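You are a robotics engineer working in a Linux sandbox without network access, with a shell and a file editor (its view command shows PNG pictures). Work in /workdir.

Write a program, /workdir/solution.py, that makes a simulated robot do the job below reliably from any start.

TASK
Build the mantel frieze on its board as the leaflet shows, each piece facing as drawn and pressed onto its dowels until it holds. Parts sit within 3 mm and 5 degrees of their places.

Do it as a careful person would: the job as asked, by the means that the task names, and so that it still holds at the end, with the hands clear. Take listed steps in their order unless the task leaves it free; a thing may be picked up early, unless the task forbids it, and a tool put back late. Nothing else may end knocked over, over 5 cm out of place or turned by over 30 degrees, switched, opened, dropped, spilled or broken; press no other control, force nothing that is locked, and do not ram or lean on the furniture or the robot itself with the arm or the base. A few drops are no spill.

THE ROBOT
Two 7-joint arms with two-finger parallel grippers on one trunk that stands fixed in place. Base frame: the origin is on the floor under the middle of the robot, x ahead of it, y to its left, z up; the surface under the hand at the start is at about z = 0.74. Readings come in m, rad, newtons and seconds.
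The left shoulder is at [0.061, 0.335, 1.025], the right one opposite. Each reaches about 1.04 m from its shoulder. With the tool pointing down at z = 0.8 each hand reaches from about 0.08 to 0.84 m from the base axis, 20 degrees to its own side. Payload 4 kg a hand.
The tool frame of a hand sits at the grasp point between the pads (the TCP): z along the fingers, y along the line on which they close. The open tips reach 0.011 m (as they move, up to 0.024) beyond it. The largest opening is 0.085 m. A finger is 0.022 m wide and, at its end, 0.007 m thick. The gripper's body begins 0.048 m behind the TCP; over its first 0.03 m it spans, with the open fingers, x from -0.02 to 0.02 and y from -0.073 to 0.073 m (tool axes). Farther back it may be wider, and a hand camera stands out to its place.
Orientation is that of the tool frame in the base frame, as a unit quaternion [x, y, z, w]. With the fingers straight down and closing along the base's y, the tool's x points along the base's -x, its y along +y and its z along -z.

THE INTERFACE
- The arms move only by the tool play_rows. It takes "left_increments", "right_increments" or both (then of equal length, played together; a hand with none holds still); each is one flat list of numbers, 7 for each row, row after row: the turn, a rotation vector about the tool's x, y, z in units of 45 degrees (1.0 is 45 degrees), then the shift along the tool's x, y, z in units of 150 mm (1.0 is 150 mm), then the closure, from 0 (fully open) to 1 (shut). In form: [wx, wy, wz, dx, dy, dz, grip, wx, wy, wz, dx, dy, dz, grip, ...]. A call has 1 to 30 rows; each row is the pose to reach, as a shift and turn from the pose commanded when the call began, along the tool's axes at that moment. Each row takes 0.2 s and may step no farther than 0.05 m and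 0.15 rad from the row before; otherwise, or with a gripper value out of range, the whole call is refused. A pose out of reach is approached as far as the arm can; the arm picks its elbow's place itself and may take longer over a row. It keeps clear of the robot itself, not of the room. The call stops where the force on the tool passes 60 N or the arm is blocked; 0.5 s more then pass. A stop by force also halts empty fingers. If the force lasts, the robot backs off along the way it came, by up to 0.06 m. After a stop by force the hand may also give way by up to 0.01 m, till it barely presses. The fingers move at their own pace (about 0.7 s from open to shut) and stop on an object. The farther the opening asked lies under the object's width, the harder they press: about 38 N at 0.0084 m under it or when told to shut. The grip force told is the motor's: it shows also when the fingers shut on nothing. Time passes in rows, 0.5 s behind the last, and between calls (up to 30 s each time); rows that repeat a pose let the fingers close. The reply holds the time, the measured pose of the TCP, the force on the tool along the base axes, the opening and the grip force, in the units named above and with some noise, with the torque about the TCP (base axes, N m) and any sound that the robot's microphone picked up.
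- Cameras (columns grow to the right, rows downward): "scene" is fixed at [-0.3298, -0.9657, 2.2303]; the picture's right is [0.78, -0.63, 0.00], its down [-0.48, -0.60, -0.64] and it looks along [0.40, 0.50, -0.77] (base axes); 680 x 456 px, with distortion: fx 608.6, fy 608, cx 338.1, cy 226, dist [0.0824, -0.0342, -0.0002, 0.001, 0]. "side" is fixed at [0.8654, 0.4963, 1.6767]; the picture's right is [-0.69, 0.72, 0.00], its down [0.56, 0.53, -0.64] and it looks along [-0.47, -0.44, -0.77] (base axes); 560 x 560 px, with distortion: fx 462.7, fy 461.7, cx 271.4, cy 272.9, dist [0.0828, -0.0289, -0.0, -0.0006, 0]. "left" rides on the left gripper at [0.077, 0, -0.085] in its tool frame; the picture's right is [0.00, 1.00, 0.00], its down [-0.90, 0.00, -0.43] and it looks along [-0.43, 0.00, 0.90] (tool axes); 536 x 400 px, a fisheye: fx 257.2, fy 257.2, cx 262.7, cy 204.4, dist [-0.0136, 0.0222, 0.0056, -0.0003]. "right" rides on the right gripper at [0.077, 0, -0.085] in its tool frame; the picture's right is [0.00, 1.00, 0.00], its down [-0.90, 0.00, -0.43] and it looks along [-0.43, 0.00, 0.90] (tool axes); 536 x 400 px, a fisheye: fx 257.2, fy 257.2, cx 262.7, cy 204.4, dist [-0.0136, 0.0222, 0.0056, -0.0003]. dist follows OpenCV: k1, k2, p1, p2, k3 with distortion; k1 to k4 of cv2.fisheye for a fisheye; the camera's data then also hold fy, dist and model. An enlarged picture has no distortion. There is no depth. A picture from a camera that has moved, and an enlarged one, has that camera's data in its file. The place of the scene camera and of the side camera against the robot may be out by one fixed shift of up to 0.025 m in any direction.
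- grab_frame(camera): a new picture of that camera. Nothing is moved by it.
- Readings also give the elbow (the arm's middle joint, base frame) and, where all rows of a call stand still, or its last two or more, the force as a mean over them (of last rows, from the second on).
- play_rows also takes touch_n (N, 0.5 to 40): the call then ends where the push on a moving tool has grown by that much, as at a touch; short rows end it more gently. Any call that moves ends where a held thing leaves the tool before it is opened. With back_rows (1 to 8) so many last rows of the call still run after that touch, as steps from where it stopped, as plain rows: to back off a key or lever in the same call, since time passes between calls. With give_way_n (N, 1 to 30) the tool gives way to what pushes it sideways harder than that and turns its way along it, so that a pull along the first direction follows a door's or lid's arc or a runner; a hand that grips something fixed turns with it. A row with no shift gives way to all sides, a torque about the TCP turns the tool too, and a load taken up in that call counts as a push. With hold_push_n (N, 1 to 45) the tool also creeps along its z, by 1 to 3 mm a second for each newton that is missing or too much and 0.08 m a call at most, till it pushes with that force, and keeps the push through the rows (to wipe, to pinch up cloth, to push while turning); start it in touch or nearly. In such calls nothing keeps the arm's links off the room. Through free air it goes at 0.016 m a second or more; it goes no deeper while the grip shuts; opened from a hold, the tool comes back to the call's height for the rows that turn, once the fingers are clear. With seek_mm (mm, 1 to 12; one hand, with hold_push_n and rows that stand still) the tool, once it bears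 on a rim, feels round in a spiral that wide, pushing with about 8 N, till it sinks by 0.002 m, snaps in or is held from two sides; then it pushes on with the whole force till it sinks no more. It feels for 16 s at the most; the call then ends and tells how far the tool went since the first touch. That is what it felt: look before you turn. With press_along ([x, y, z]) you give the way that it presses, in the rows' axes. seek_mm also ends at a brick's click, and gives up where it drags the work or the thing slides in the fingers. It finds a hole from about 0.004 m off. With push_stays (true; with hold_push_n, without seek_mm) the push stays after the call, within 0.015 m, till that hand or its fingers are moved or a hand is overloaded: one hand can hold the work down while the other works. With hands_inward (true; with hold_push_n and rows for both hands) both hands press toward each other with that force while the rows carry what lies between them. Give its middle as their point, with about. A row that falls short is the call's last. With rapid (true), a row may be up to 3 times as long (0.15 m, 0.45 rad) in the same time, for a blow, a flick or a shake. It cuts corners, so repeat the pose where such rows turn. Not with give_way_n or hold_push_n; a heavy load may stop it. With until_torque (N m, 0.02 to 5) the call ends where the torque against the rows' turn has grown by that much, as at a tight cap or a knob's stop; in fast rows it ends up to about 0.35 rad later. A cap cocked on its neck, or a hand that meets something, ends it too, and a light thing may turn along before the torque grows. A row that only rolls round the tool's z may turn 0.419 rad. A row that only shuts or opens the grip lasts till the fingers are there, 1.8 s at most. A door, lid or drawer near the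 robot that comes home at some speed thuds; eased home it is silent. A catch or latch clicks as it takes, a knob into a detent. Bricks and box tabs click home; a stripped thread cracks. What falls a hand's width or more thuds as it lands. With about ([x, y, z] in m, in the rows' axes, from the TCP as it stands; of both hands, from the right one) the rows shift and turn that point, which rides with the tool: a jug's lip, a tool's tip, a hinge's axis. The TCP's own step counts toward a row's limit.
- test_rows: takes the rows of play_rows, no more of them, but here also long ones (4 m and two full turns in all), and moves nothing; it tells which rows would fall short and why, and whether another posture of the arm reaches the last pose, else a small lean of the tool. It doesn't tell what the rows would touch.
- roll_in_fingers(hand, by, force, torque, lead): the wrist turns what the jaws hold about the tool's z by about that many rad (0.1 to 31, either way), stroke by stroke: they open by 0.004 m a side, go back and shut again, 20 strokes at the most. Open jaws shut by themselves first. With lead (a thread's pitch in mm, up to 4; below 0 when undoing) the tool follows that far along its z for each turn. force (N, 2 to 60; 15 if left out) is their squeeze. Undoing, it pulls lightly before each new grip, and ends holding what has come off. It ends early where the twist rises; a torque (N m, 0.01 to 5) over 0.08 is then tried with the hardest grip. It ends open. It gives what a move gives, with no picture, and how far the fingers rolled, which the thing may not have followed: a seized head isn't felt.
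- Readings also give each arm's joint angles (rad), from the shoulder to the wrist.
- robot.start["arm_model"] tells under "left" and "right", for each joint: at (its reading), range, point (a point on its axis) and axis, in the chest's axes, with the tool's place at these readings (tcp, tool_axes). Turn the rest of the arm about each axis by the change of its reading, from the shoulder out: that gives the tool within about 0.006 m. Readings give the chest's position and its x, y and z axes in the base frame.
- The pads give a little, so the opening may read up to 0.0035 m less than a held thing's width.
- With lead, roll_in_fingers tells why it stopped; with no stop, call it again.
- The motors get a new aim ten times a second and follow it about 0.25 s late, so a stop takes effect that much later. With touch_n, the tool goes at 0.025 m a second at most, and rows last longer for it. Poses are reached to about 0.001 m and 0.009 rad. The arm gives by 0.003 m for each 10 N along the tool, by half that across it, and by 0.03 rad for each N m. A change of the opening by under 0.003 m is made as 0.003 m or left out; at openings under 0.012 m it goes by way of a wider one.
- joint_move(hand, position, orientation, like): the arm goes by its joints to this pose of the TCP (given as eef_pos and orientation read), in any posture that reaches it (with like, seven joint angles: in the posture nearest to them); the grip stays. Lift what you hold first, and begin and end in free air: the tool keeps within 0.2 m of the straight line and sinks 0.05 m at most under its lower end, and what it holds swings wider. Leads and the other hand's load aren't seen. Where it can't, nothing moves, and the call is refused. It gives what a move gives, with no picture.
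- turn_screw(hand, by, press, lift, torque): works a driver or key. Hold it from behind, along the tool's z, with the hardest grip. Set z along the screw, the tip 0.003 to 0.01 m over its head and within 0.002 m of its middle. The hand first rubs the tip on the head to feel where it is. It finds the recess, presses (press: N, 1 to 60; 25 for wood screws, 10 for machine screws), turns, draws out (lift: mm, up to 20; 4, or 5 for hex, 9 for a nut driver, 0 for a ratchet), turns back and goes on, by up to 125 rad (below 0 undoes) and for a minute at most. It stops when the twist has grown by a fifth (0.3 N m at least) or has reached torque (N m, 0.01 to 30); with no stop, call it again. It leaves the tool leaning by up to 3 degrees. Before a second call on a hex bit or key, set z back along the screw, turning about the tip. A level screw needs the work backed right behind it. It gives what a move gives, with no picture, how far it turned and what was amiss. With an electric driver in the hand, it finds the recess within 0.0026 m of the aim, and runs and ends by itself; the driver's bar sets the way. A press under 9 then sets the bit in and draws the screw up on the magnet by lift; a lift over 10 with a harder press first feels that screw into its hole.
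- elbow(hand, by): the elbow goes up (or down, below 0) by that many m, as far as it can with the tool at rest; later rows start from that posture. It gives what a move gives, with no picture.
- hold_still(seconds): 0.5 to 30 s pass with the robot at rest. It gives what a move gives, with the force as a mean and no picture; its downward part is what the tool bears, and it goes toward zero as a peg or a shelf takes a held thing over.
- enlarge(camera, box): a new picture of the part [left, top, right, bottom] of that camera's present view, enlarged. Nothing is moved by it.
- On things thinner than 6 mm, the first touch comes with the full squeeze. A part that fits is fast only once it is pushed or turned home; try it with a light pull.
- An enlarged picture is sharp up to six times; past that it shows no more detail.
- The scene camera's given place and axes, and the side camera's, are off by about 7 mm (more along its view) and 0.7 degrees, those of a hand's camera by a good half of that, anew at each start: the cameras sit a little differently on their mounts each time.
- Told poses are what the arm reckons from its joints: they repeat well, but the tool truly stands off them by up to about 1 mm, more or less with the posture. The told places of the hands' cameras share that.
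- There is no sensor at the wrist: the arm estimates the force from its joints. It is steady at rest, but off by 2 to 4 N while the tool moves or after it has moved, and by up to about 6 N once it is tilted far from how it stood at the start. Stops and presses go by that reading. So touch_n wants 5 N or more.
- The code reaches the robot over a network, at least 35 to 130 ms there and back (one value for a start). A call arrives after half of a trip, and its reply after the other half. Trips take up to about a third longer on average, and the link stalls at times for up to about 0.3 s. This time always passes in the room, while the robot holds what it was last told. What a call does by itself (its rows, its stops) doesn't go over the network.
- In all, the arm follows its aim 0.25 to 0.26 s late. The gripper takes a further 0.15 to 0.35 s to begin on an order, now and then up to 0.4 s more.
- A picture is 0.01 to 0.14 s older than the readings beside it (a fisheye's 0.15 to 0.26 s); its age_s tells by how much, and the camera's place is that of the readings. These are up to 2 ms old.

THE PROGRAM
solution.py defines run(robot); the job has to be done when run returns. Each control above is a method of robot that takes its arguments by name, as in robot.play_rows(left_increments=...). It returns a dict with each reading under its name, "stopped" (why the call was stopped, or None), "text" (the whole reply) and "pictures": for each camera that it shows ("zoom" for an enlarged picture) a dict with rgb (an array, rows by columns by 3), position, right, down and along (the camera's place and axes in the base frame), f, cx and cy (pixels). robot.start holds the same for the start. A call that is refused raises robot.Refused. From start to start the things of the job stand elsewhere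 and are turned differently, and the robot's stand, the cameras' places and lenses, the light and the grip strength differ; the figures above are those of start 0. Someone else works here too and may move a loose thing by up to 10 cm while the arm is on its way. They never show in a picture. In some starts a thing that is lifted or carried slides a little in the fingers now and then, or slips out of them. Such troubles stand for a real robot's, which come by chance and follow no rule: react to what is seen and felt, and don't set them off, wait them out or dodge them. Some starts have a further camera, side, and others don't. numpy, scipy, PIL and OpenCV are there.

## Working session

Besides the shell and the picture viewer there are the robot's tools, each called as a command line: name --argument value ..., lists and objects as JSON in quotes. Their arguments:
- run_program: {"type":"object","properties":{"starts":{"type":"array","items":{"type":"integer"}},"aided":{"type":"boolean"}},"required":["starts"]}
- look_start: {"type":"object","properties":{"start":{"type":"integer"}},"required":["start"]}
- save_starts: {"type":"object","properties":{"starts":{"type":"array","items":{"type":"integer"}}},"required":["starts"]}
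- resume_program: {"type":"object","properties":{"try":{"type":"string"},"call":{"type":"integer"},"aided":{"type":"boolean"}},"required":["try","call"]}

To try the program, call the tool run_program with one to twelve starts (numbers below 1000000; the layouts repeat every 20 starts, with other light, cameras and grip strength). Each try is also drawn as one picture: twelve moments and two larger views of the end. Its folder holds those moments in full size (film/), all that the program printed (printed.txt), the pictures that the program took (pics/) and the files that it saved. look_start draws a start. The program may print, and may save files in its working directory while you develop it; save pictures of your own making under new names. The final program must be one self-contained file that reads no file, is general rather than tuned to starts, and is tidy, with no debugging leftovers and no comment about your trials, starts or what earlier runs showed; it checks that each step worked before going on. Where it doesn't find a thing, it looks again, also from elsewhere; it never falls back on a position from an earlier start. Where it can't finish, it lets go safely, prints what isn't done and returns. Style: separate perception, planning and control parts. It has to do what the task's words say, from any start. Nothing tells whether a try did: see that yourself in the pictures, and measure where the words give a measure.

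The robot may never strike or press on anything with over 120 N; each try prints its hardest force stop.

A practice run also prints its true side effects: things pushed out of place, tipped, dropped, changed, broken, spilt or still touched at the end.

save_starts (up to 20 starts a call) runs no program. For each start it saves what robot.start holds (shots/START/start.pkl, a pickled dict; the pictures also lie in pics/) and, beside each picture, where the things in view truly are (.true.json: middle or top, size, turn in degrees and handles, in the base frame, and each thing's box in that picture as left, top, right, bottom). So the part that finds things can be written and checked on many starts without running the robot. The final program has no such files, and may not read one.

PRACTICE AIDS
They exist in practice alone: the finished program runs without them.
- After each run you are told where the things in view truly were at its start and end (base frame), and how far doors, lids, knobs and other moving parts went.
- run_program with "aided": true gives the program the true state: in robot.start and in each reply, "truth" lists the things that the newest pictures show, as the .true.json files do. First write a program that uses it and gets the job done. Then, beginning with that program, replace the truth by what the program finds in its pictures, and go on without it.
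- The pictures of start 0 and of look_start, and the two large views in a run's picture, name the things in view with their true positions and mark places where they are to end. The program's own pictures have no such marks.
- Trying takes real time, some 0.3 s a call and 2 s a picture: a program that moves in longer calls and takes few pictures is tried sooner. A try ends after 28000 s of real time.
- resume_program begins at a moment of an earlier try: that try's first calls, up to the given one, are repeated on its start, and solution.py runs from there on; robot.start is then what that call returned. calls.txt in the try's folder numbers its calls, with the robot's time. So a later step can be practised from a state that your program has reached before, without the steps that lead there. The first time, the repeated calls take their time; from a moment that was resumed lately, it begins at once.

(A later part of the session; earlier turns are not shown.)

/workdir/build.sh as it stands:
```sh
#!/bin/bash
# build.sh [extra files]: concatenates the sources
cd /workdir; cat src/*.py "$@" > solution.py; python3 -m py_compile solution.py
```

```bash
                    self.scout.park(arm)
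                    break
                except Setback as setback:
                    print(f"While clearing the hands: {setback}.")


def run(robot):
    job = Job(robot)
    try:
        job.build()
        print("The frieze is built, and every piece holds.")
    except GiveUp as reason:
        print(f"Not finished: {reason}. Still to be fitted: {', '.join(kind.name for kind in job.missing())}.")
    job.clear_hands()
E
python3 - <<'E'
from sub import *
f='src/45_plan.py'
sub(f,"def press_pose(self, piece, along, favoured):","def press_pose(self, piece, offset, favoured):",
"shift(*kind.crown + (kind.away * aside, along, 0) - bearing)","shift(*kind.crown + np.r_[offset + (kind.away * aside, 0), 0] - bearing)")
sub('src/60_control.py',"""        self.load, self.hold = None, None       # the piece in the fingers; the tool's pose in its frame
""","""        self.load, self.hold = None, None       # the piece in the fingers; the tool's pose in its frame
        self.load_width = 0.0
""")
sub('src/39z_track.py',"def track(scene",'''def search(scene, views, kind, point, radius, outward):
    """Look in these views for a piece of this kind that the scene lacks; add and return it."""
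    if not kind.is_long:
        found = refresh(scene, views, point[:2] - radius, point[:2] + radius)
        doubtful = [piece for piece in found if piece.kind is not kind or not lies_clear(scene, piece)]
        if len(doubtful) < len(found):
            return None
        scene.forget(doubtful)
    piece = find_fallen(scene, views, kind, point, outward)
    if piece:
        settled = kind.settled(piece.pose, scene.table_height)
        piece.askew = np.abs(apply(settled, kind.hull.corners) - apply(piece.pose, kind.hull.corners)).max() > 2 * MM
        piece.pose = piece.pose if piece.askew else settled
        scene.pieces.append(piece)
    if not kind.is_long:
        refresh(scene, views, point[:2] - radius, point[:2] + radius)
    return piece


def lies_clear(scene, piece):
    body = Boxes([(np.eye(4), piece.kind.boxes)])
    return body.gaps(piece.pose[None], scene.obstacles(without=piece), 0.01)[0] > 0.008


def track(scene''')
E
cat > hooks.py <<'E'


# ---------------- development only ----------------
import pickle,time,os,traceback
np.set_printoptions(precision=4,suppress=True,linewidth=170)
def tw(T): return ' '.join(f'{v:.1f}' for v in to_twist(T)*[1e3,1e3,1e3,57.3,57.3,57.3])
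class Counter:
    def __init__(s,robot): s.r=robot; s.n=0; s.start=robot.start; s.Refused=robot.Refused; s.last=robot.start; s.truth=None
    def __getattr__(s,k):
        def f(**a):
            r=getattr(s.r,k)(**a); s.n+=1
            if 'time' in r and 'left_eef_pos' in r: s.last=r
            if r.get('stopped') or r.get('heard'): log('   !',str(r.get('stopped')).replace('the force on the tool changed by as much as was asked; the commanded pose now lies on the row\'s line, as far along as the tool got','touch'),r.get('heard'))
            if k=='joint_move': log('   joint_move',a['hand'],r[a['hand']+'_joint angles'])
            return r
        return f
T0=time.time(); ROBOT=None; VIEWS=[]
def log(*a): print(f'[{ROBOT.n} {ROBOT.last["time"]:.0f}s {time.time()-T0:.0f}]',*a,flush=True)
def hook(owner,name,after=None,before=None):
    old=owner[name] if isinstance(owner,dict) else getattr(owner,name)
    def new(*a,**k):
        if before: before(*a,**k)
        r=old(*a,**k)
        if after: after(r,*a,**k)
        return r
    owner.__setitem__(name,new) if isinstance(owner,dict) else setattr(owner,name,new)
G=globals()
def ki(k): return LEAFLET_ORDER.index(k)
def rest_i(p): return [i for i,r in enumerate(p.kind.rests) if r is p.kind.nearest_rest(p.pose)][0]
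def pname(p): return f'{p.kind.name[:4]}{rest_i(p)}({p.middle[0]:.3f},{p.middle[1]:.3f},{heading(p.pose@inverse(p.kind.nearest_rest(p.pose)))/DEG:.0f}) {p.score:.2f}'+(f' ASKEW z{p.middle[2]:.3f} up{p.pose[2,:3].round(2)}' if p.askew else '')
def state(job):
    sc=job.scene
    return dict(scene=(sc.table_height,sc.table_outline,sc.board,sc.stand),focus=job.focus,
        pieces=[(ki(p.kind),p.pose,p.score,None if p.slot is None else [i for i,s in enumerate(p.kind.slots) if s is p.slot][0],p.holds,p.inspected,p.askew) for p in sc.pieces],
        arms=[{k:v for k,v in a.__dict__.items() if k not in('reach','load','lens','home')} for a in job.body.arms])
def restore(job,st):
    sc=job.scene; sc.table_height,sc.table_outline,sc.board,sc.stand=st['scene']; job.focus=st['focus']
    for k,T,score,slot,holds,insp,*rest in st['pieces']:
        p=Piece(LEAFLET_ORDER[k],T,score); p.slot=None if slot is None else p.kind.slots[slot]; p.holds,p.inspected=holds,insp; p.askew=bool(rest and rest[0]); sc.pieces.append(p)
    for a,d in zip(job.body.arms,st['arms']): d.pop('home',0); a.__dict__.update(d)
def on_look(v,body,arm,*a,**k):
    v.call=ROBOT.n; VIEWS.append(dict(call=ROBOT.n,arm=arm.name,state=state(JOB),view=v,load=[JOB.scene.pieces.index(x.load) if x.load else None for x in body.arms]))
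hook(Body,'look',on_look)
hook(G,'solve_mount',lambda r,views,fits,m,b: log('mount',tw(inverse(m)@r[0]),'board',tw(r[1]),f'rms {r[2]:.2f}',[len(f.matches[0].points)//2 for f in fits]))
hook(G,'refresh',lambda r,sc,*a,**k: log('refresh',[sum(p.kind is k for p in sc.loose) for k in LEAFLET_ORDER],', '.join(map(pname,r))))
LAST={}
hook(G,'read_profile',lambda r,p,*a: log('profile',pname(p)))
hook(G,'fit_on_table',lambda r,*a,**k: LAST.update(fit=r))
hook(G,'fit_freely',lambda r,*a,**k: LAST.update(fit=r))
hook(G,'search_window',lambda r,sc,maps,kind,c,*a: log('  window',c,r and f'{r.support:.2f} {r.evidence:.3f} {tw(r.pose)}'))
hook(G,'search',lambda r,sc,views,kind,point,rad,outward: log('SEARCH',[v.call for v in views],ki(kind),tuple(point.round(3).tolist()),tuple(outward.round(2).tolist()),'->',r and pname(r)))
hook(G,'track',lambda r,sc,v,p: log('track',r,f'{LAST["fit"].support:.2f}',tw(inverse(LAST['p'])@LAST['fit'].pose)),lambda sc,v,p: LAST.update(p=p.pose))
hook(G,'board_in_view',lambda r,sc,v,guess,focus,*a,**k: LAST.update(b=LAST.get('b','')+' B '+tw(shift(*-focus)@r@inverse(guess)@shift(*focus))))
def on_held(r,sc,views,p,tool,search):
    d=inverse(sc.board)@r.pose; s=min(p.kind.slots,key=lambda s:abs(s[1,3]-d[1,3])); d=min((inverse(s)@d@y for y in p.kind.symmetries),key=lambda d:abs(heading(d)))
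    slide=inverse(tool)@r.pose@inverse(p.pose)@tool
    if np.linalg.norm(slide[:3,3])>3*MM or turn_between(np.eye(4),slide)>3.5*DEG: SLIDES.append(ROBOT.n)
    log(f'  held {r.support:.2f} slide',tw(slide),'| at',tw(d),'|',LAST.pop('b',''))
hook(G,'locate_held',on_held)
hook(Planner,'next_move',lambda m,pl,p: m and log(f'MOVE {p.kind.name} {m.arm.name} w{m.width*1e3:.0f} tilt {tilt_of(m.start@m.hold)/DEG:.0f}/{tilt_of(m.goal@m.hold)/DEG:.0f}', 'to',m.goal[:3,3].round(3),'slot' if m.slot is not None else 'stage','q',m.arm.joints[:3]))
def on_play(r,body,arm,path,pressing=False,**k):
    m=to_twist(inverse(path[-1])@arm.pose)
    if r and not pressing and len(path)>6 and (np.linalg.norm(m[:3])>4*MM or np.linalg.norm(m[3:])>2*DEG):
        log('   MISS',arm.name,tw(inverse(path[-1])@arm.pose),'goal',path[-1][:3,3],'z',path[-1][:3,2],'x',path[-1][:3,0],'post',np.array(arm.reach.posture(path[-1])),'q',arm.joints,ROBOT.last['text'][:220].replace('\n',' | '))
hook(Body,'play',on_play)
def on_glide(r,body,arm,goal,*a,**k):
    if k.get('pressing'): LAST['push']=LAST.get('push','')+f' {arm.pose[2,3]*1e3:.1f}:{arm.force[0]:.0f},{arm.force[1]:.0f},{arm.force[2]:.0f}'
hook(Body,'glide',on_glide)
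hook(Handler,'push',lambda r,h,arm,tool: log('  push','snap' in h.body.sounds,arm.name,f'tilt {tilt_of(tool)/DEG:.0f} z0 {tool[2,3]*1e3:.1f}',LAST.pop('push','')))
hook(Handler,'pull_lightly',before=lambda h,p: SETBACKS.append((ROBOT.n,'pull test')))
hook(Handler,'release',before=lambda h,arm: log('  release',LAST.pop('push','')))
hook(Handler,'pick',lambda r,h,p,m: log(f'  picked w{m.arm.width*1e3:.1f}',m.arm.force))
def checkpoint(job,kind):
    pickle.dump(state(job),open(f'state{ROBOT.n}.pkl','wb')); log('== checkpoint',kind.name)
hook(Job,'move_one',before=checkpoint)
SETBACKS=[]; SLIDES=[]
def short(t): return t.replace('the ','').replace(' of fingers','')[:60]
hook(Setback,'__init__',lambda r,s,*a: (log('SETBACK',*a),SETBACKS.append((ROBOT.n,short(a[0])))))
hook(GiveUp,'__init__',lambda r,s,*a: (log('GIVEUP',*a),SETBACKS.append((ROBOT.n,'GIVEUP',short(a[0])))))
RESUME=None; DROPS=0; DROP_KINDS=range(7); STOP=None
def dropping_carry(self,arm,goal,old=Handler.carry):
    k=ki(arm.load.kind)
    if k in DROP_KINDS and RNG.random()<DROPS and LAST.get('dropped')!=len(self.scene.placed):
        LAST['dropped']=len(self.scene.placed)
        path=self.planner.route(arm,goal@arm.hold); n=max(2,int(len(path)*RNG.uniform(0.35,1)))
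        self.body.play(arm,path[:max(n-3,1)]); piece,arm.load=arm.load,None
        part=path[max(n-3,1):n+3]; part=straight(arm.aim,part[0],0.045)+part[1:]; rows=np.reshape(arm.rows(part),(-1,7)); rows[1:,6]=max(0,1-(arm.width+0.012)/MAX_OPENING)
        self.body._move(arm,part[-1],False,'play_rows',**{arm.name+'_increments':rows.ravel().tolist()})
        arm.opening=arm.width+0.008; self.body.glide(arm,shift(z=0.03)@arm.aim); arm.load=piece
        raise Setback('TEST DROP '+piece.kind.name[:4])
    old(self,arm,goal)
Handler.carry=dropping_carry
def run(robot):
    global ROBOT,JOB,RNG
    ROBOT=Counter(robot); RNG=np.random.default_rng()
    if RESUME:
        first=pickle.load(open(f'/workdir/runs/{RESUME[0]}/start.pkl','rb')); ROBOT.start=first; ROBOT.n=RESUME[1]
    pickle.dump(dict(ROBOT.start),open('start.pkl','wb'))
    JOB=Job(ROBOT)
    if RESUME: restore(JOB,pickle.load(open(f'/workdir/runs/{RESUME[0]}/state{RESUME[1]}.pkl','rb')))
    if STOP: JOB.missing=lambda old=JOB.missing: old() if len(old())>18-STOP else []
    try:
        try: JOB.build()
        except GiveUp: pass
        JOB.clear_hands()
    except Exception as e: print(traceback.format_exc()[-2500:]); SETBACKS.append(('CRASH',repr(e)))
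    for d in VIEWS:
        v=d.pop('view'); d.update(camera=v.camera,tool=v.tool,f=v.f,cx=v.centre[0],cy=v.centre[1],jpg=cv2.imencode('.png',v.rgb)[1])
    pickle.dump(VIEWS,open('views.pkl','wb'))
    print(' '*2800)
    log('END',sum(p.holds for p in JOB.scene.pieces),'hold;',SETBACKS,'slides',SLIDES)
E
cat > mk.sh <<'E'
#!/bin/bash
# mk.sh [run call] : development build; OPT="DROPS=0.5;STOP=4" sets options
cd /workdir
if [ -n "$1" ]; then echo "RESUME=('$1',$2)" > /tmp/resume.py; else echo > /tmp/resume.py; fi
echo "$OPT" >> /tmp/resume.py
./build.sh hooks.py /tmp/resume.py
E
sed -i "s/for k,T,score,slot,holds,insp in st\['pieces'\]:/for k,T,score,slot,holds,insp,*rest in st['pieces']:/; s/p.holds=holds; sc.pieces.append(p)/p.holds=holds; p.askew=bool(rest and rest[0]); sc.pieces.append(p)/" rv.py
sed -i "s/pl.press_pose(p,0,m and m.arm)/pl.press_pose(p,np.zeros(2),m and m.arm)/" t4.py
./mk.sh; timeout 560 python3 t4.py "[0,3,5,6,8]"
```

```text
1.5609371662139893 [3540, 28, 1074, 4120, 970, 6830, 1290]
0 17 [ 0.5548 -0.0493] groo: l48/0/0 Pl0, l48/0/0 Pl0, l48/0/0 Pl0, l48/10/10 Pl16, rose: l42/10/10 Pl0, r42/0/0 Pr0, r42/0/0 Pr0, dark: l14/0/0 Pl0, toot: r48/0/0 Pr8, r48/0/0 Pr8, r48/0/0 Pr8, r48/0/0 Pr8, roun: l16/0/0 Pl0, tall: r48/0/0 r48/50/40 r48/0/0 Pr0, l48/40/50 r48/0/0 Pr0, r48/40/50 r48/0/0 Pr0, r48/30/60 l48/10/10 Pl0, corn: r30/0/0 Pr0,Traceback (most recent call last):
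  File "/workdir/t4.py", line 18, in <module>
    sc=get(s); st=pickle.load(open(f'shots/{s}/start.pkl','rb')); arms=[Arm(n,st) for n in('left','right')]
  File "/workdir/t4.py", line 9, in get
    print([sum(p.kind is k for p in P) for k in LEAFLET_ORDER],sorted((round(float(p.shade),2),p.kind.name[:4]) for p in P)[:8])
                                                               ~~~~~~^^^^^^^^^^^^^^^^^^^^^^^^^^^^^^^^^^^^^^^^^^^^^^^^^^^^^^
  File "/workdir/t4.py", line 9, in <genexpr>
    print([sum(p.kind is k for p in P) for k in LEAFLET_ORDER],sorted((round(float(p.shade),2),p.kind.name[:4]) for p in P)[:8])
                                                                                   ^^^^^^^
AttributeError: 'Piece' object has no attribute 'shade'
```

```bash
cd /workdir; sed -i 's/,sorted((round(float(p.shade),2),p.kind.name\[:4\]) for p in P)\[:8\])/)/' t4.py; OPT="STOP=9" ./mk.sh
```

```text
(no output)
```

run_program --starts '[1,5]'

```text
start 1: the program ran to its end; ended at 705 s after 378 calls; force stops 0; side effects: none; picture: runs/020_start1/film.png
truly, at the start (base frame, m): grooved block middle [0.501, 0.645, 0.748], turned -91.0 degrees; grooved block middle [0.55, 0.392, 0.748], turned -90.0 degrees; grooved block middle [0.738, 0.544, 0.748], turned 102.0 degrees; grooved block middle [0.745, 0.384, 0.748], turned -132.0 degrees; round rosette middle [0.409, 0.365, 0.747], turned 1.0 degrees; round rosette middle [0.654, 0.441, 0.747], turned -125.0 degrees; round rosette middle [0.6, 0.576, 0.747], turned 9.0 degrees; dark flat band middle [0.36, 0.075, 0.751], turned -89.0 degrees; toothed strip middle [0.581, -0.319, 0.748], turned 64.0 degrees; toothed strip middle [0.7, -0.191, 0.748], turned -123.0 degrees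; toothed strip middle [0.427, -0.397, 0.748], turned -28.0 degrees; toothed strip middle [0.631, -0.171, 0.748], turned 6.0 degrees; rounded moulding middle [0.408, 0.08, 0.753], turned -91.0 degrees; tall block middle [0.574, -0.157, 0.747], turned -105.0 degrees; tall block middle [0.511, -0.21, 0.747], turned 176.0 degrees; tall block middle [0.503, -0.365, 0.747], turned 48.0 degrees
truly, at the end (base frame, m): grooved block middle [0.601, -0.08, 0.767], turned -90.0 degrees; grooved block middle [0.602, 0.28, 0.767], turned -90.0 degrees; grooved block middle [0.602, 0.04, 0.767], turned -90.0 degrees; grooved block middle [0.602, 0.16, 0.767], turned -90.0 degrees; round rosette middle [0.601, -0.02, 0.765], turned 73.0 degrees; round rosette middle [0.602, 0.1, 0.765], turned -130.0 degrees; round rosette middle [0.602, 0.22, 0.765], turned 36.0 degrees; dark flat band middle [0.559, 0.1, 0.769], turned 90.0 degrees; toothed strip middle [0.581, -0.319, 0.748], turned 64.0 degrees; toothed strip middle [0.7, -0.191, 0.748], turned -123.0 degrees; toothed strip middle [0.427, -0.397, 0.748], turned -28.0 degrees; toothed strip middle [0.54, 0.161, 0.766], turned -90.0 degrees; rounded moulding middle [0.408, 0.08, 0.753], turned -91.0 degrees; tall block middle [0.574, -0.157, 0.747], turned -105.0 degrees; tall block middle [0.511, -0.21, 0.747], turned 176.0 degrees; tall block middle [0.503, -0.365, 0.747], turned 48.0 degrees
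                                                                                                                                                                                                                                                                                                                                                                                                                                                                                                                                                                                                                                                                                                                                                                                                                                                                                                                                                                                                                                                                                                                                                                                                                                                                                                                                                                                                                                                                                                                                                                                                                                                                                                                                                                                                                                                                                                                                                                                                                                                                                                                                                                                                                                                                                                                                                                                                                                                                                                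   
[378 705s 334] END 9 hold; [(250, 'rosette has slid too far in fingers')] slides [95, 249, 279]

start 5: the program ran to its end; ended at 722 s after 362 calls; force stops 0; side effects: none; picture: runs/020_start5/film.png
truly, at the start (base frame, m): grooved block middle [0.747, 0.282, 0.748], turned -104.0 degrees; grooved block middle [0.397, 0.438, 0.748], turned 137.0 degrees; grooved block middle [0.44, 0.294, 0.748], turned -109.0 degrees; grooved block middle [0.547, 0.474, 0.748], turned 141.0 degrees; round rosette middle [0.283, 0.28, 0.747], turned -55.0 degrees; round rosette middle [0.3, 0.365, 0.747], turned 135.0 degrees; round rosette middle [0.707, 0.4, 0.747], turned 140.0 degrees; dark flat band middle [0.332, -0.018, 0.751], turned -90.0 degrees; toothed strip middle [0.375, -0.262, 0.748], turned 103.0 degrees; toothed strip middle [0.509, -0.332, 0.748], turned -89.0 degrees; toothed strip middle [0.562, -0.365, 0.748], turned 167.0 degrees; toothed strip middle [0.414, -0.497, 0.748], turned -168.0 degrees; rounded moulding middle [0.366, 0.0, 0.753], turned -90.0 degrees; tall block middle [0.488, -0.474, 0.747], turned -69.0 degrees; tall block middle [0.334, -0.336, 0.747], turned 133.0 degrees; tall block middle [0.718, -0.4, 0.747], turned 177.0 degrees
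truly, at the end (base frame, m): grooved block middle [0.552, -0.181, 0.767], turned -90.0 degrees; grooved block middle [0.552, 0.059, 0.767], turned -90.0 degrees; grooved block middle [0.552, 0.179, 0.767], turned -90.0 degrees; grooved block middle [0.552, -0.061, 0.767], turned -90.0 degrees; round rosette middle [0.552, -0.121, 0.765], turned -21.0 degrees; round rosette middle [0.552, -0.001, 0.765], turned -13.0 degrees; round rosette middle [0.552, 0.119, 0.765], turned 169.0 degrees; dark flat band middle [0.509, -0.001, 0.769], turned 90.0 degrees; toothed strip middle [0.49, 0.179, 0.766], turned -90.0 degrees; toothed strip middle [0.509, -0.332, 0.748], turned -89.0 degrees; toothed strip middle [0.562, -0.365, 0.748], turned 167.0 degrees; toothed strip middle [0.414, -0.497, 0.748], turned -168.0 degrees; rounded moulding middle [0.366, 0.0, 0.753], turned -90.0 degrees; tall block middle [0.488, -0.474, 0.747], turned -69.0 degrees; tall block middle [0.334, -0.336, 0.747], turned 133.0 degrees; tall block middle [0.718, -0.4, 0.747], turned 177.0 degrees
                                                                                                                                                                                                                                                                                                                                                                                                                                                                                                                                                                                                                                                                                                                                                                                                                                                                                                                                                                                                                                                                                                                                                                                                                                                                                                                                                             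                                                                                                                                                                                                                                                                                                                                                                                                                                                                                                                                                                                                                                                                                                                                                                                                                                                                                                                                                                                                                                                                                                                                                            
[362 722s 355] END 9 hold; [(156, 'grooved block slipped out')] slides []
```

```bash
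cd /workdir; cat > seg.sh <<'E'
#!/bin/bash
# seg.sh run from to
grep -v '^ *$' /workdir/runs/$1/printed.txt | awk -F'[][ ]' -v a=$2 -v b=$3 '$2>=a && $2<=b' | cut -c1-${4:-230}
E
chmod +x seg.sh; ./seg.sh 020_start1 0 46; ./seg.sh 020_start1 85 105; ./seg.sh 020_start1 240 290; echo; ./seg.sh 020_start5 145 200; grep -h "MISS\|joint_move\|profile" runs/020*/printed.txt | cut -c1-400
```

```text
[39 115s 43] mount -0.5 -0.9 3.9 0.3 -0.2 0.2 board 609.8 99.4 758.1 0.0 -0.1 -0.0 rms 0.48 [17, 17, 16, 23, 21]
[87 226s 102] track True 0.81 -0.0 0.3 0.1 0.0 -0.0 0.0
[91 232s 104]   picked w47.9 [0.2 0.7 0.8]
[95 244s 112]   held 0.70 slide -0.7 0.1 5.7 -0.1 2.9 -0.0 | at -1.0 0.4 24.7 0.0 2.8 -0.2 |  B -0.4 0.0 0.2 -0.0 0.0 0.0
[98 248s 114]   held 0.70 slide 0.0 0.0 -0.1 0.1 0.1 -0.1 | at 0.4 -0.2 10.9 -0.3 0.1 -0.1 |  B -0.3 0.1 0.1 -0.0 -0.0 -0.0
[101 250s 116]   held 0.66 slide 0.0 0.0 -0.0 0.1 -0.0 -0.1 | at -0.0 -0.2 1.1 -0.3 -0.0 -0.1 |  B -0.3 0.1 0.1 -0.0 0.0 -0.0
[102 251s 117]   release  788.1:-3,2,7
[240 478s 225]   picked w41.5 [0.1 0.8 0. ]
[243 484s 228]   held 0.65 slide -0.6 -0.0 -0.4 -0.2 -0.0 0.0 | at 0.1 -1.0 30.4 0.1 -0.2 0.0 |  B 1.0 0.1 0.1 0.1 0.0 0.1
[246 487s 230]   held 0.60 slide -0.0 0.1 -0.2 0.3 0.4 0.0 | at -0.2 0.5 10.2 0.1 0.7 0.0 |  B 0.9 0.1 0.3 0.1 -0.0 0.2
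[249 490s 233]   held 0.29 slide 0.6 0.4 -0.6 0.5 2.4 0.0 | at 0.7 -0.7 5.5 1.3 1.2 -0.0 |  B 0.9 -0.0 0.1 0.1 -0.1 0.1
[249 490s 233]   held 0.52 slide -4.5 0.3 -0.3 0.8 15.9 -0.2 | at 0.3 -0.5 5.9 12.8 8.4 0.1 | 
[250 491s 233] SETBACK the rosette has slid too far in the fingers
[254 500s 237]    ! stopped in row 9 (left hand): touch None
[254 500s 237]   release  786.6:-2,2,11
[262 512s 244] refresh [0, 1, 1, 3, 1, 4, 1] rose0(0.609,0.475,2) 0.32
[262 512s 244] SEARCH [258, 260, 262] 1 (0.608, 0.475, 0.74) (0.0, 1.0, 0.0) -> None
[262 512s 244] == checkpoint rosette
[264 516s 245] refresh [0, 1, 1, 3, 1, 4, 1] rose0(0.609,0.475,1) 0.40
[264 516s 245] MOVE rosette left w42 tilt 0/0 to [ 0.602 -0.02   0.758] slot q [0.112 0.88  0.433]
[266 520s 247] track True 0.83 -0.1 -0.2 0.4 -0.0 -0.0 0.1
[270 526s 249]   picked w41.1 [-0.2  0.9 -0.8]
[273 531s 252]   held 0.64 slide 0.4 0.1 0.2 0.1 0.4 0.0 | at 0.2 -0.0 31.2 0.4 -0.2 0.1 |  B 0.0 0.5 0.2 0.1 0.1 -0.0
[276 534s 254]   held 0.58 slide 0.1 0.0 -0.3 0.2 0.5 -0.0 | at 0.3 0.4 11.6 0.8 0.4 0.1 |  B 0.1 0.5 0.2 0.0 -0.0 -0.0
[279 537s 257]   held 0.42 slide -2.0 0.3 0.5 0.8 6.5 0.0 | at 0.2 -0.3 3.1 4.9 3.7 -0.6 |  B 0.3 0.7 0.2 0.0 -0.1 0.0
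[280 538s 257]   release  785.7:-3,2,11
[290 552s 262]    ! None snap

[147 326s 151] refresh [1, 3, 1, 4, 1, 4, 1] groo0(0.747,0.282,-14) 0.50
[147 326s 151] MOVE grooved block left w70 tilt 10/10 to [ 0.551 -0.18   0.758] slot q [-0.222  1.084 -0.473]
[151 337s 155] track True 0.73 0.1 0.2 0.3 -0.0 0.0 0.1
[155 344s 157]   picked w70.0 [ 0.2  0.3 -0.9]
[156 347s 160]    ! stopped in row 10 (left hand): the held thing left the tool; the commanded pose is now the measured one thud
[156 347s 160] SETBACK the grooved block slipped out of the fingers
[164 362s 167] refresh [1, 3, 1, 4, 1, 4, 1] groo0(0.749,0.276,-17) 0.52
[164 362s 189]   window [0.7521 0.2763 0.7646] 0.78 0.620 749.0 276.4 740.2 -0.1 0.8 -16.7
[164 362s 189] refresh [1, 3, 1, 4, 1, 4, 1] 
[164 362s 189] SEARCH [160, 162, 164] 0 (0.746, 0.282, 0.74) (0.0, 1.0, 0.0) -> groo0(0.749,0.276,-17) 0.62
[164 362s 189] == checkpoint grooved block
[166 388s 196] refresh [1, 3, 1, 4, 1, 4, 1] groo0(0.749,0.276,-17) 0.49
[166 388s 197] MOVE grooved block left w70 tilt 10/10 to [ 0.551 -0.18   0.758] slot q [-0.08   0.859 -0.332]
[169 397s 199] track True 0.73 0.3 0.1 0.4 -0.0 -0.0 0.1
[173 403s 202]   picked w70.0 [ 0.6 -0.5 -1. ]
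[176 412s 207]   held 0.66 slide 0.6 0.0 0.9 -0.1 -3.2 -0.0 | at 0.3 -0.4 30.8 -3.2 -0.3 0.2 |  B 0.8 -0.6 -0.2 0.0 -0.0 0.0
[179 416s 210]   held 0.71 slide 0.0 -0.0 -0.0 0.0 -0.1 -0.0 | at -0.3 -0.7 11.3 -0.2 0.0 -0.3 |  B 0.8 -0.8 -0.2 0.0 0.0 0.1
[181 419s 211]    ! None snap
[182 419s 212]   held 0.68 slide 0.0 -0.0 -0.3 0.2 -0.2 0.1 | at 0.1 0.4 0.1 -0.2 0.3 -0.5 |  B 1.1 -0.7 -0.2 0.0 -0.1 0.2
[183 420s 213]   release  778.4:-2,2,4
[185 422s 214] == checkpoint rosette
[188 428s 216] refresh [0, 3, 1, 4, 1, 4, 1] rose0(0.706,0.400,-0) 0.40
[188 428s 216] MOVE rosette left w42 tilt 0/0 to [0.551 0.12  0.758] slot q [ 0.045  0.953 -0.002]
[190 432s 217] track True 0.77 -0.2 -0.3 0.4 -0.0 0.0 -0.1
[194 438s 220]   picked w41.3 [ 0.7 -0.9 -0.4]
[196 442s 222]   held 0.65 slide -0.1 0.1 -0.1 0.0 0.6 0.0 | at 0.8 -0.9 30.3 0.6 0.4 0.0 |  B 0.8 -0.4 -0.1 0.0 0.0 0.0
[199 446s 225]   held 0.58 slide -0.2 0.0 0.2 0.4 -0.1 0.0 | at -0.3 -0.2 9.8 -0.3 0.5 -0.2 |  B 0.7 -0.5 -0.2 0.0 -0.0 0.1
[301 580s 272] profile dark0(0.361,0.075,-179) 0.79
[281 586s 284] profile dark0(0.332,-0.017,-180) 0.78
```

```bash
cd /workdir; ./mk.sh
```

```text
(no output)
```

run_program --starts '[6,7,8,9,10,11,12,13]'

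```text
start 6: the simulator could not run this start; take another

start 7: the program ran to its end; ended at 1796 s after 830 calls; force stops 0; side effects: none; picture: runs/021_start7/film.png
truly, at the start (base frame, m): grooved block middle [0.484, 0.317, 0.748], turned 136.0 degrees; grooved block middle [0.624, 0.32, 0.748], turned 17.0 degrees; grooved block middle [0.573, 0.432, 0.748], turned -154.0 degrees; grooved block middle [0.286, 0.494, 0.748], turned 154.0 degrees; round rosette middle [0.286, 0.344, 0.747], turned 163.0 degrees; round rosette middle [0.401, 0.451, 0.747], turned 132.0 degrees; round rosette middle [0.398, 0.343, 0.747], turned -77.0 degrees; dark flat band middle [0.261, -0.025, 0.751], turned -90.0 degrees; toothed strip middle [0.421, -0.438, 0.748], turned 19.0 degrees; toothed strip middle [0.479, -0.296, 0.748], turned 22.0 degrees; toothed strip middle [0.572, -0.419, 0.748], turned 15.0 degrees; toothed strip middle [0.407, -0.297, 0.748], turned -118.0 degrees; rounded moulding middle [0.314, -0.032, 0.753], turned -90.0 degrees; tall block middle [0.34, -0.342, 0.747], turned -103.0 degrees; tall block middle [0.714, -0.309, 0.747], turned -19.0 degrees; tall block middle [0.589, -0.29, 0.747], turned -6.0 degrees
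truly, at the end (base frame, m): grooved block middle [0.502, 0.18, 0.767], turned -90.0 degrees; grooved block middle [0.502, 0.06, 0.767], turned -90.0 degrees; grooved block middle [0.502, -0.06, 0.767], turned -90.0 degrees; grooved block middle [0.502, -0.18, 0.767], turned -90.0 degrees; round rosette middle [0.502, -0.12, 0.765], turned 43.0 degrees; round rosette middle [0.502, 0.12, 0.765], turned 163.0 degrees; round rosette middle [0.502, 0.0, 0.765], turned -74.0 degrees; dark flat band middle [0.459, 0.0, 0.769], turned 90.0 degrees; toothed strip middle [0.44, -0.06, 0.766], turned -90.0 degrees; toothed strip middle [0.44, 0.06, 0.766], turned -90.0 degrees; toothed strip middle [0.44, -0.18, 0.766], turned -90.0 degrees; toothed strip middle [0.44, 0.18, 0.766], turned -90.0 degrees; rounded moulding middle [0.546, 0.0, 0.771], turned -90.0 degrees; tall block middle [0.561, 0.06, 0.775], turned 90.0 degrees; tall block middle [0.561, -0.18, 0.775], turned -90.0 degrees; tall block middle [0.561, 0.18, 0.775], turned 90.0 degrees
                                                                                                                                                                                                                                                                                                                                                                                                                                                                                                                                                                                                                                                                                                                                                                                                                                                                                                                                                                                                                                                                                                                                                                                                                                                                                                                                                                                        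                                                                                                                                                                                                                                                                                                                                                                                                                                                                                                                                                                                                                                                                                                                                                                                                                                                                                                                                                                                                                                                                                                                   
[830 1796s 2383] END 18 hold; [(117, 'grooved block is not where it was')] slides [542]

start 8: the simulator could not run this start; take another

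start 9: the program ran to its end; ended at 1517 s after 621 calls; force stops 0; side effects: none; picture: runs/021_start9/film.png
truly, at the start (base frame, m): grooved block middle [0.595, 0.34, 0.748], turned 112.0 degrees; grooved block middle [0.583, 0.433, 0.748], turned 143.0 degrees; grooved block middle [0.413, 0.421, 0.748], turned -8.0 degrees; grooved block middle [0.689, 0.473, 0.748], turned -14.0 degrees; round rosette middle [0.333, 0.374, 0.747], turned -123.0 degrees; round rosette middle [0.438, 0.547, 0.747], turned 95.0 degrees; round rosette middle [0.333, 0.551, 0.747], turned 125.0 degrees; dark flat band middle [0.329, 0.05, 0.751], turned -88.0 degrees; toothed strip middle [0.404, -0.35, 0.748], turned 116.0 degrees; toothed strip middle [0.62, -0.365, 0.748], turned -88.0 degrees; toothed strip middle [0.505, -0.342, 0.748], turned 119.0 degrees; toothed strip middle [0.306, -0.304, 0.748], turned 22.0 degrees; rounded moulding middle [0.378, 0.066, 0.753], turned -90.0 degrees; tall block middle [0.444, -0.248, 0.747], turned -90.0 degrees; tall block middle [0.636, -0.264, 0.747], turned 90.0 degrees; tall block middle [0.351, -0.23, 0.747], turned 72.0 degrees
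truly, at the end (base frame, m): grooved block middle [0.552, -0.13, 0.767], turned -90.0 degrees; grooved block middle [0.552, 0.11, 0.767], turned -90.0 degrees; grooved block middle [0.552, 0.23, 0.767], turned -90.0 degrees; grooved block middle [0.552, -0.01, 0.767], turned -90.0 degrees; round rosette middle [0.552, -0.07, 0.765], turned -32.0 degrees; round rosette middle [0.552, 0.17, 0.765], turned 125.0 degrees; round rosette middle [0.552, 0.05, 0.765], turned 164.0 degrees; dark flat band middle [0.509, 0.05, 0.769], turned -90.0 degrees; toothed strip middle [0.49, 0.11, 0.766], turned -90.0 degrees; toothed strip middle [0.49, -0.13, 0.766], turned -90.0 degrees; toothed strip middle [0.49, -0.01, 0.766], turned -90.0 degrees; toothed strip middle [0.49, 0.23, 0.766], turned -90.0 degrees; rounded moulding middle [0.378, 0.066, 0.753], turned -90.0 degrees; tall block middle [0.444, -0.248, 0.747], turned -90.0 degrees; tall block middle [0.636, -0.264, 0.747], turned 90.0 degrees; tall block middle [0.351, -0.23, 0.747], turned 72.0 degrees
                                                                                                                                                                                                                                                                                                                                                                                                                                                                                                                                                                                                                                                                                                                                                                                                                                                                                                                                                                                                                                                                                                                                                                                                                                                                                                                                                                              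                                                                                                                                                                                                                                                                                                                                                                                                                                                                                                                           
[621 1517s 2151] END 12 hold; [(244, 'rosette slipped out'), (507, 'there is no way to bring rounded moulding to its place'), (523, 'there is no way to bring rounded moulding to its place'), (539, 'there is no way to bring rounded moulding to its place'), (555, 'there is no way to bring rounded moulding to its place'), (571, 'there is no way to bring rounded moulding to its place'), (587, 'there is no way to bring rounded moulding to its place'), (603, 'there is no way to bring rounded moulding to its place'), (619, 'there is no way to bring rounded moulding to its place'), (619, 'GIVEUP', 'there is no way to bring rounded moulding to its place')] slides []

start 10: the simulator could not run this start; take another

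start 11: the simulator could not run this start; take another

start 12: the program ran to its end; ended at 1548 s after 766 calls; force stops 0; side effects: none; picture: runs/021_start12/film.png
truly, at the start (base frame, m): grooved block middle [0.494, 0.369, 0.748], turned 14.0 degrees; grooved block middle [0.462, 0.284, 0.748], turned 100.0 degrees; grooved block middle [0.549, 0.494, 0.748], turned 8.0 degrees; grooved block middle [0.643, 0.313, 0.748], turned 23.0 degrees; round rosette middle [0.422, 0.46, 0.747], turned 81.0 degrees; round rosette middle [0.39, 0.372, 0.747], turned -17.0 degrees; round rosette middle [0.671, 0.421, 0.747], turned 148.0 degrees; dark flat band middle [0.31, 0.024, 0.751], turned -92.0 degrees; toothed strip middle [0.553, -0.381, 0.748], turned -41.0 degrees; toothed strip middle [0.369, -0.499, 0.748], turned 96.0 degrees; toothed strip middle [0.473, -0.364, 0.748], turned 90.0 degrees; toothed strip middle [0.414, -0.292, 0.748], turned 141.0 degrees; rounded moulding middle [0.368, 0.018, 0.753], turned -93.0 degrees; tall block middle [0.345, -0.394, 0.747], turned -143.0 degrees; tall block middle [0.505, -0.287, 0.747], turned -91.0 degrees; tall block middle [0.475, -0.51, 0.747], turned -178.0 degrees
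truly, at the end (base frame, m): grooved block middle [0.552, 0.06, 0.767], turned -90.0 degrees; grooved block middle [0.552, 0.18, 0.767], turned -90.0 degrees; grooved block middle [0.552, -0.06, 0.767], turned -90.0 degrees; grooved block middle [0.552, -0.18, 0.767], turned -90.0 degrees; round rosette middle [0.552, 0.0, 0.765], turned 73.0 degrees; round rosette middle [0.552, -0.12, 0.765], turned 134.0 degrees; round rosette middle [0.552, 0.12, 0.765], turned -179.0 degrees; dark flat band middle [0.509, 0.0, 0.769], turned 90.0 degrees; toothed strip middle [0.49, -0.06, 0.766], turned -90.0 degrees; toothed strip middle [0.49, -0.18, 0.766], turned -90.0 degrees; toothed strip middle [0.49, 0.06, 0.766], turned -90.0 degrees; toothed strip middle [0.49, 0.18, 0.766], turned -91.0 degrees; rounded moulding middle [0.596, 0.0, 0.771], turned -90.0 degrees; tall block middle [0.611, 0.18, 0.775], turned 90.0 degrees; tall block middle [0.611, -0.06, 0.775], turned 90.0 degrees; tall block middle [0.611, 0.06, 0.775], turned 90.0 degrees
                                                                                                                                                                                                                                                                                                                                                                                                                                                                                                                                                                                                                                                                                                                                                                                                                                                                                                                                                                                                                                                                                                                                                                                                                                                                                                                                                                                        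                                                                                                                                                                                                                                                                                                                                                                                                                                                                                                                                                                                                                                                                                                                                                                                                                                                                                                                                                                                                                                                                                                                                                             
[766 1548s 2216] END 18 hold; [] slides [415]

start 13: the program ran to its end; ended at 840 s after 405 calls; force stops 0; side effects: none; picture: runs/021_start13/film.png
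truly, at the start (base frame, m): grooved block middle [0.428, 0.442, 0.748], turned 136.0 degrees; grooved block middle [0.805, 0.234, 0.748], turned 103.0 degrees; grooved block middle [0.609, 0.426, 0.748], turned 30.0 degrees; grooved block middle [0.614, 0.254, 0.748], turned 1.0 degrees; round rosette middle [0.447, 0.258, 0.747], turned 58.0 degrees; round rosette middle [0.419, 0.345, 0.747], turned 113.0 degrees; round rosette middle [0.519, 0.349, 0.747], turned 128.0 degrees; dark flat band middle [0.353, -0.074, 0.751], turned -87.0 degrees; toothed strip middle [0.376, -0.503, 0.748], turned -139.0 degrees; toothed strip middle [0.613, -0.467, 0.748], turned 66.0 degrees; toothed strip middle [0.714, -0.39, 0.748], turned 108.0 degrees; toothed strip middle [0.491, -0.362, 0.748], turned 130.0 degrees; rounded moulding middle [0.415, -0.053, 0.753], turned -88.0 degrees; tall block middle [0.571, -0.364, 0.747], turned -78.0 degrees; tall block middle [0.371, -0.387, 0.747], turned 97.0 degrees; tall block middle [0.801, -0.298, 0.747], turned 115.0 degrees
truly, at the end (base frame, m): grooved block middle [0.602, -0.113, 0.774], turned -90.0 degrees; grooved block middle [0.711, -0.497, 0.748], turned -90.0 degrees; grooved block middle [0.602, 0.007, 0.771], turned -90.0 degrees; grooved block middle [0.602, 0.127, 0.768], turned -90.0 degrees; round rosette middle [0.447, 0.258, 0.747], turned 58.0 degrees; round rosette middle [0.419, 0.345, 0.747], turned 113.0 degrees; round rosette middle [0.519, 0.349, 0.747], turned 128.0 degrees; dark flat band middle [0.353, -0.074, 0.751], turned -87.0 degrees; toothed strip middle [0.376, -0.503, 0.748], turned -139.0 degrees; toothed strip middle [0.613, -0.467, 0.748], turned 66.0 degrees; toothed strip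 middle [0.714, -0.39, 0.748], turned 108.0 degrees; toothed strip middle [0.491, -0.362, 0.748], turned 130.0 degrees; rounded moulding middle [0.415, -0.053, 0.753], turned -88.0 degrees; tall block middle [0.571, -0.364, 0.747], turned -78.0 degrees; tall block middle [0.371, -0.387, 0.747], turned 97.0 degrees; tall block middle [0.801, -0.298, 0.747], turned 115.0 degrees
                                                                                                                                                                                                                                                                                                                                                                                                                                                                                                                                                                                                                                                                                                                                                                                                                                                                                                                                                                                                                                                                                                                                                                                                                                                                                                                                                                                                                                                                                                                                                                                                                                                                                                                                                                                                                                                                                                                                                                                                              
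[405 840s 1703] END 3 hold; [(205, 'grooved block does not go onto its dowels'), (237, 'grooved block has slid too far in fingers'), (264, 'grooved block has slid too far in fingers'), (291, 'grooved block has slid too far in fingers'), (318, 'grooved block has slid too far in fingers'), (345, 'grooved block has slid too far in fingers'), (372, 'grooved block has slid too far in fingers'), (399, 'grooved block has slid too far in fingers'), (399, 'GIVEUP', 'grooved block has slid too far in fingers')] slides [237, 264, 291, 318, 318, 345, 345, 372, 372, 399]
```

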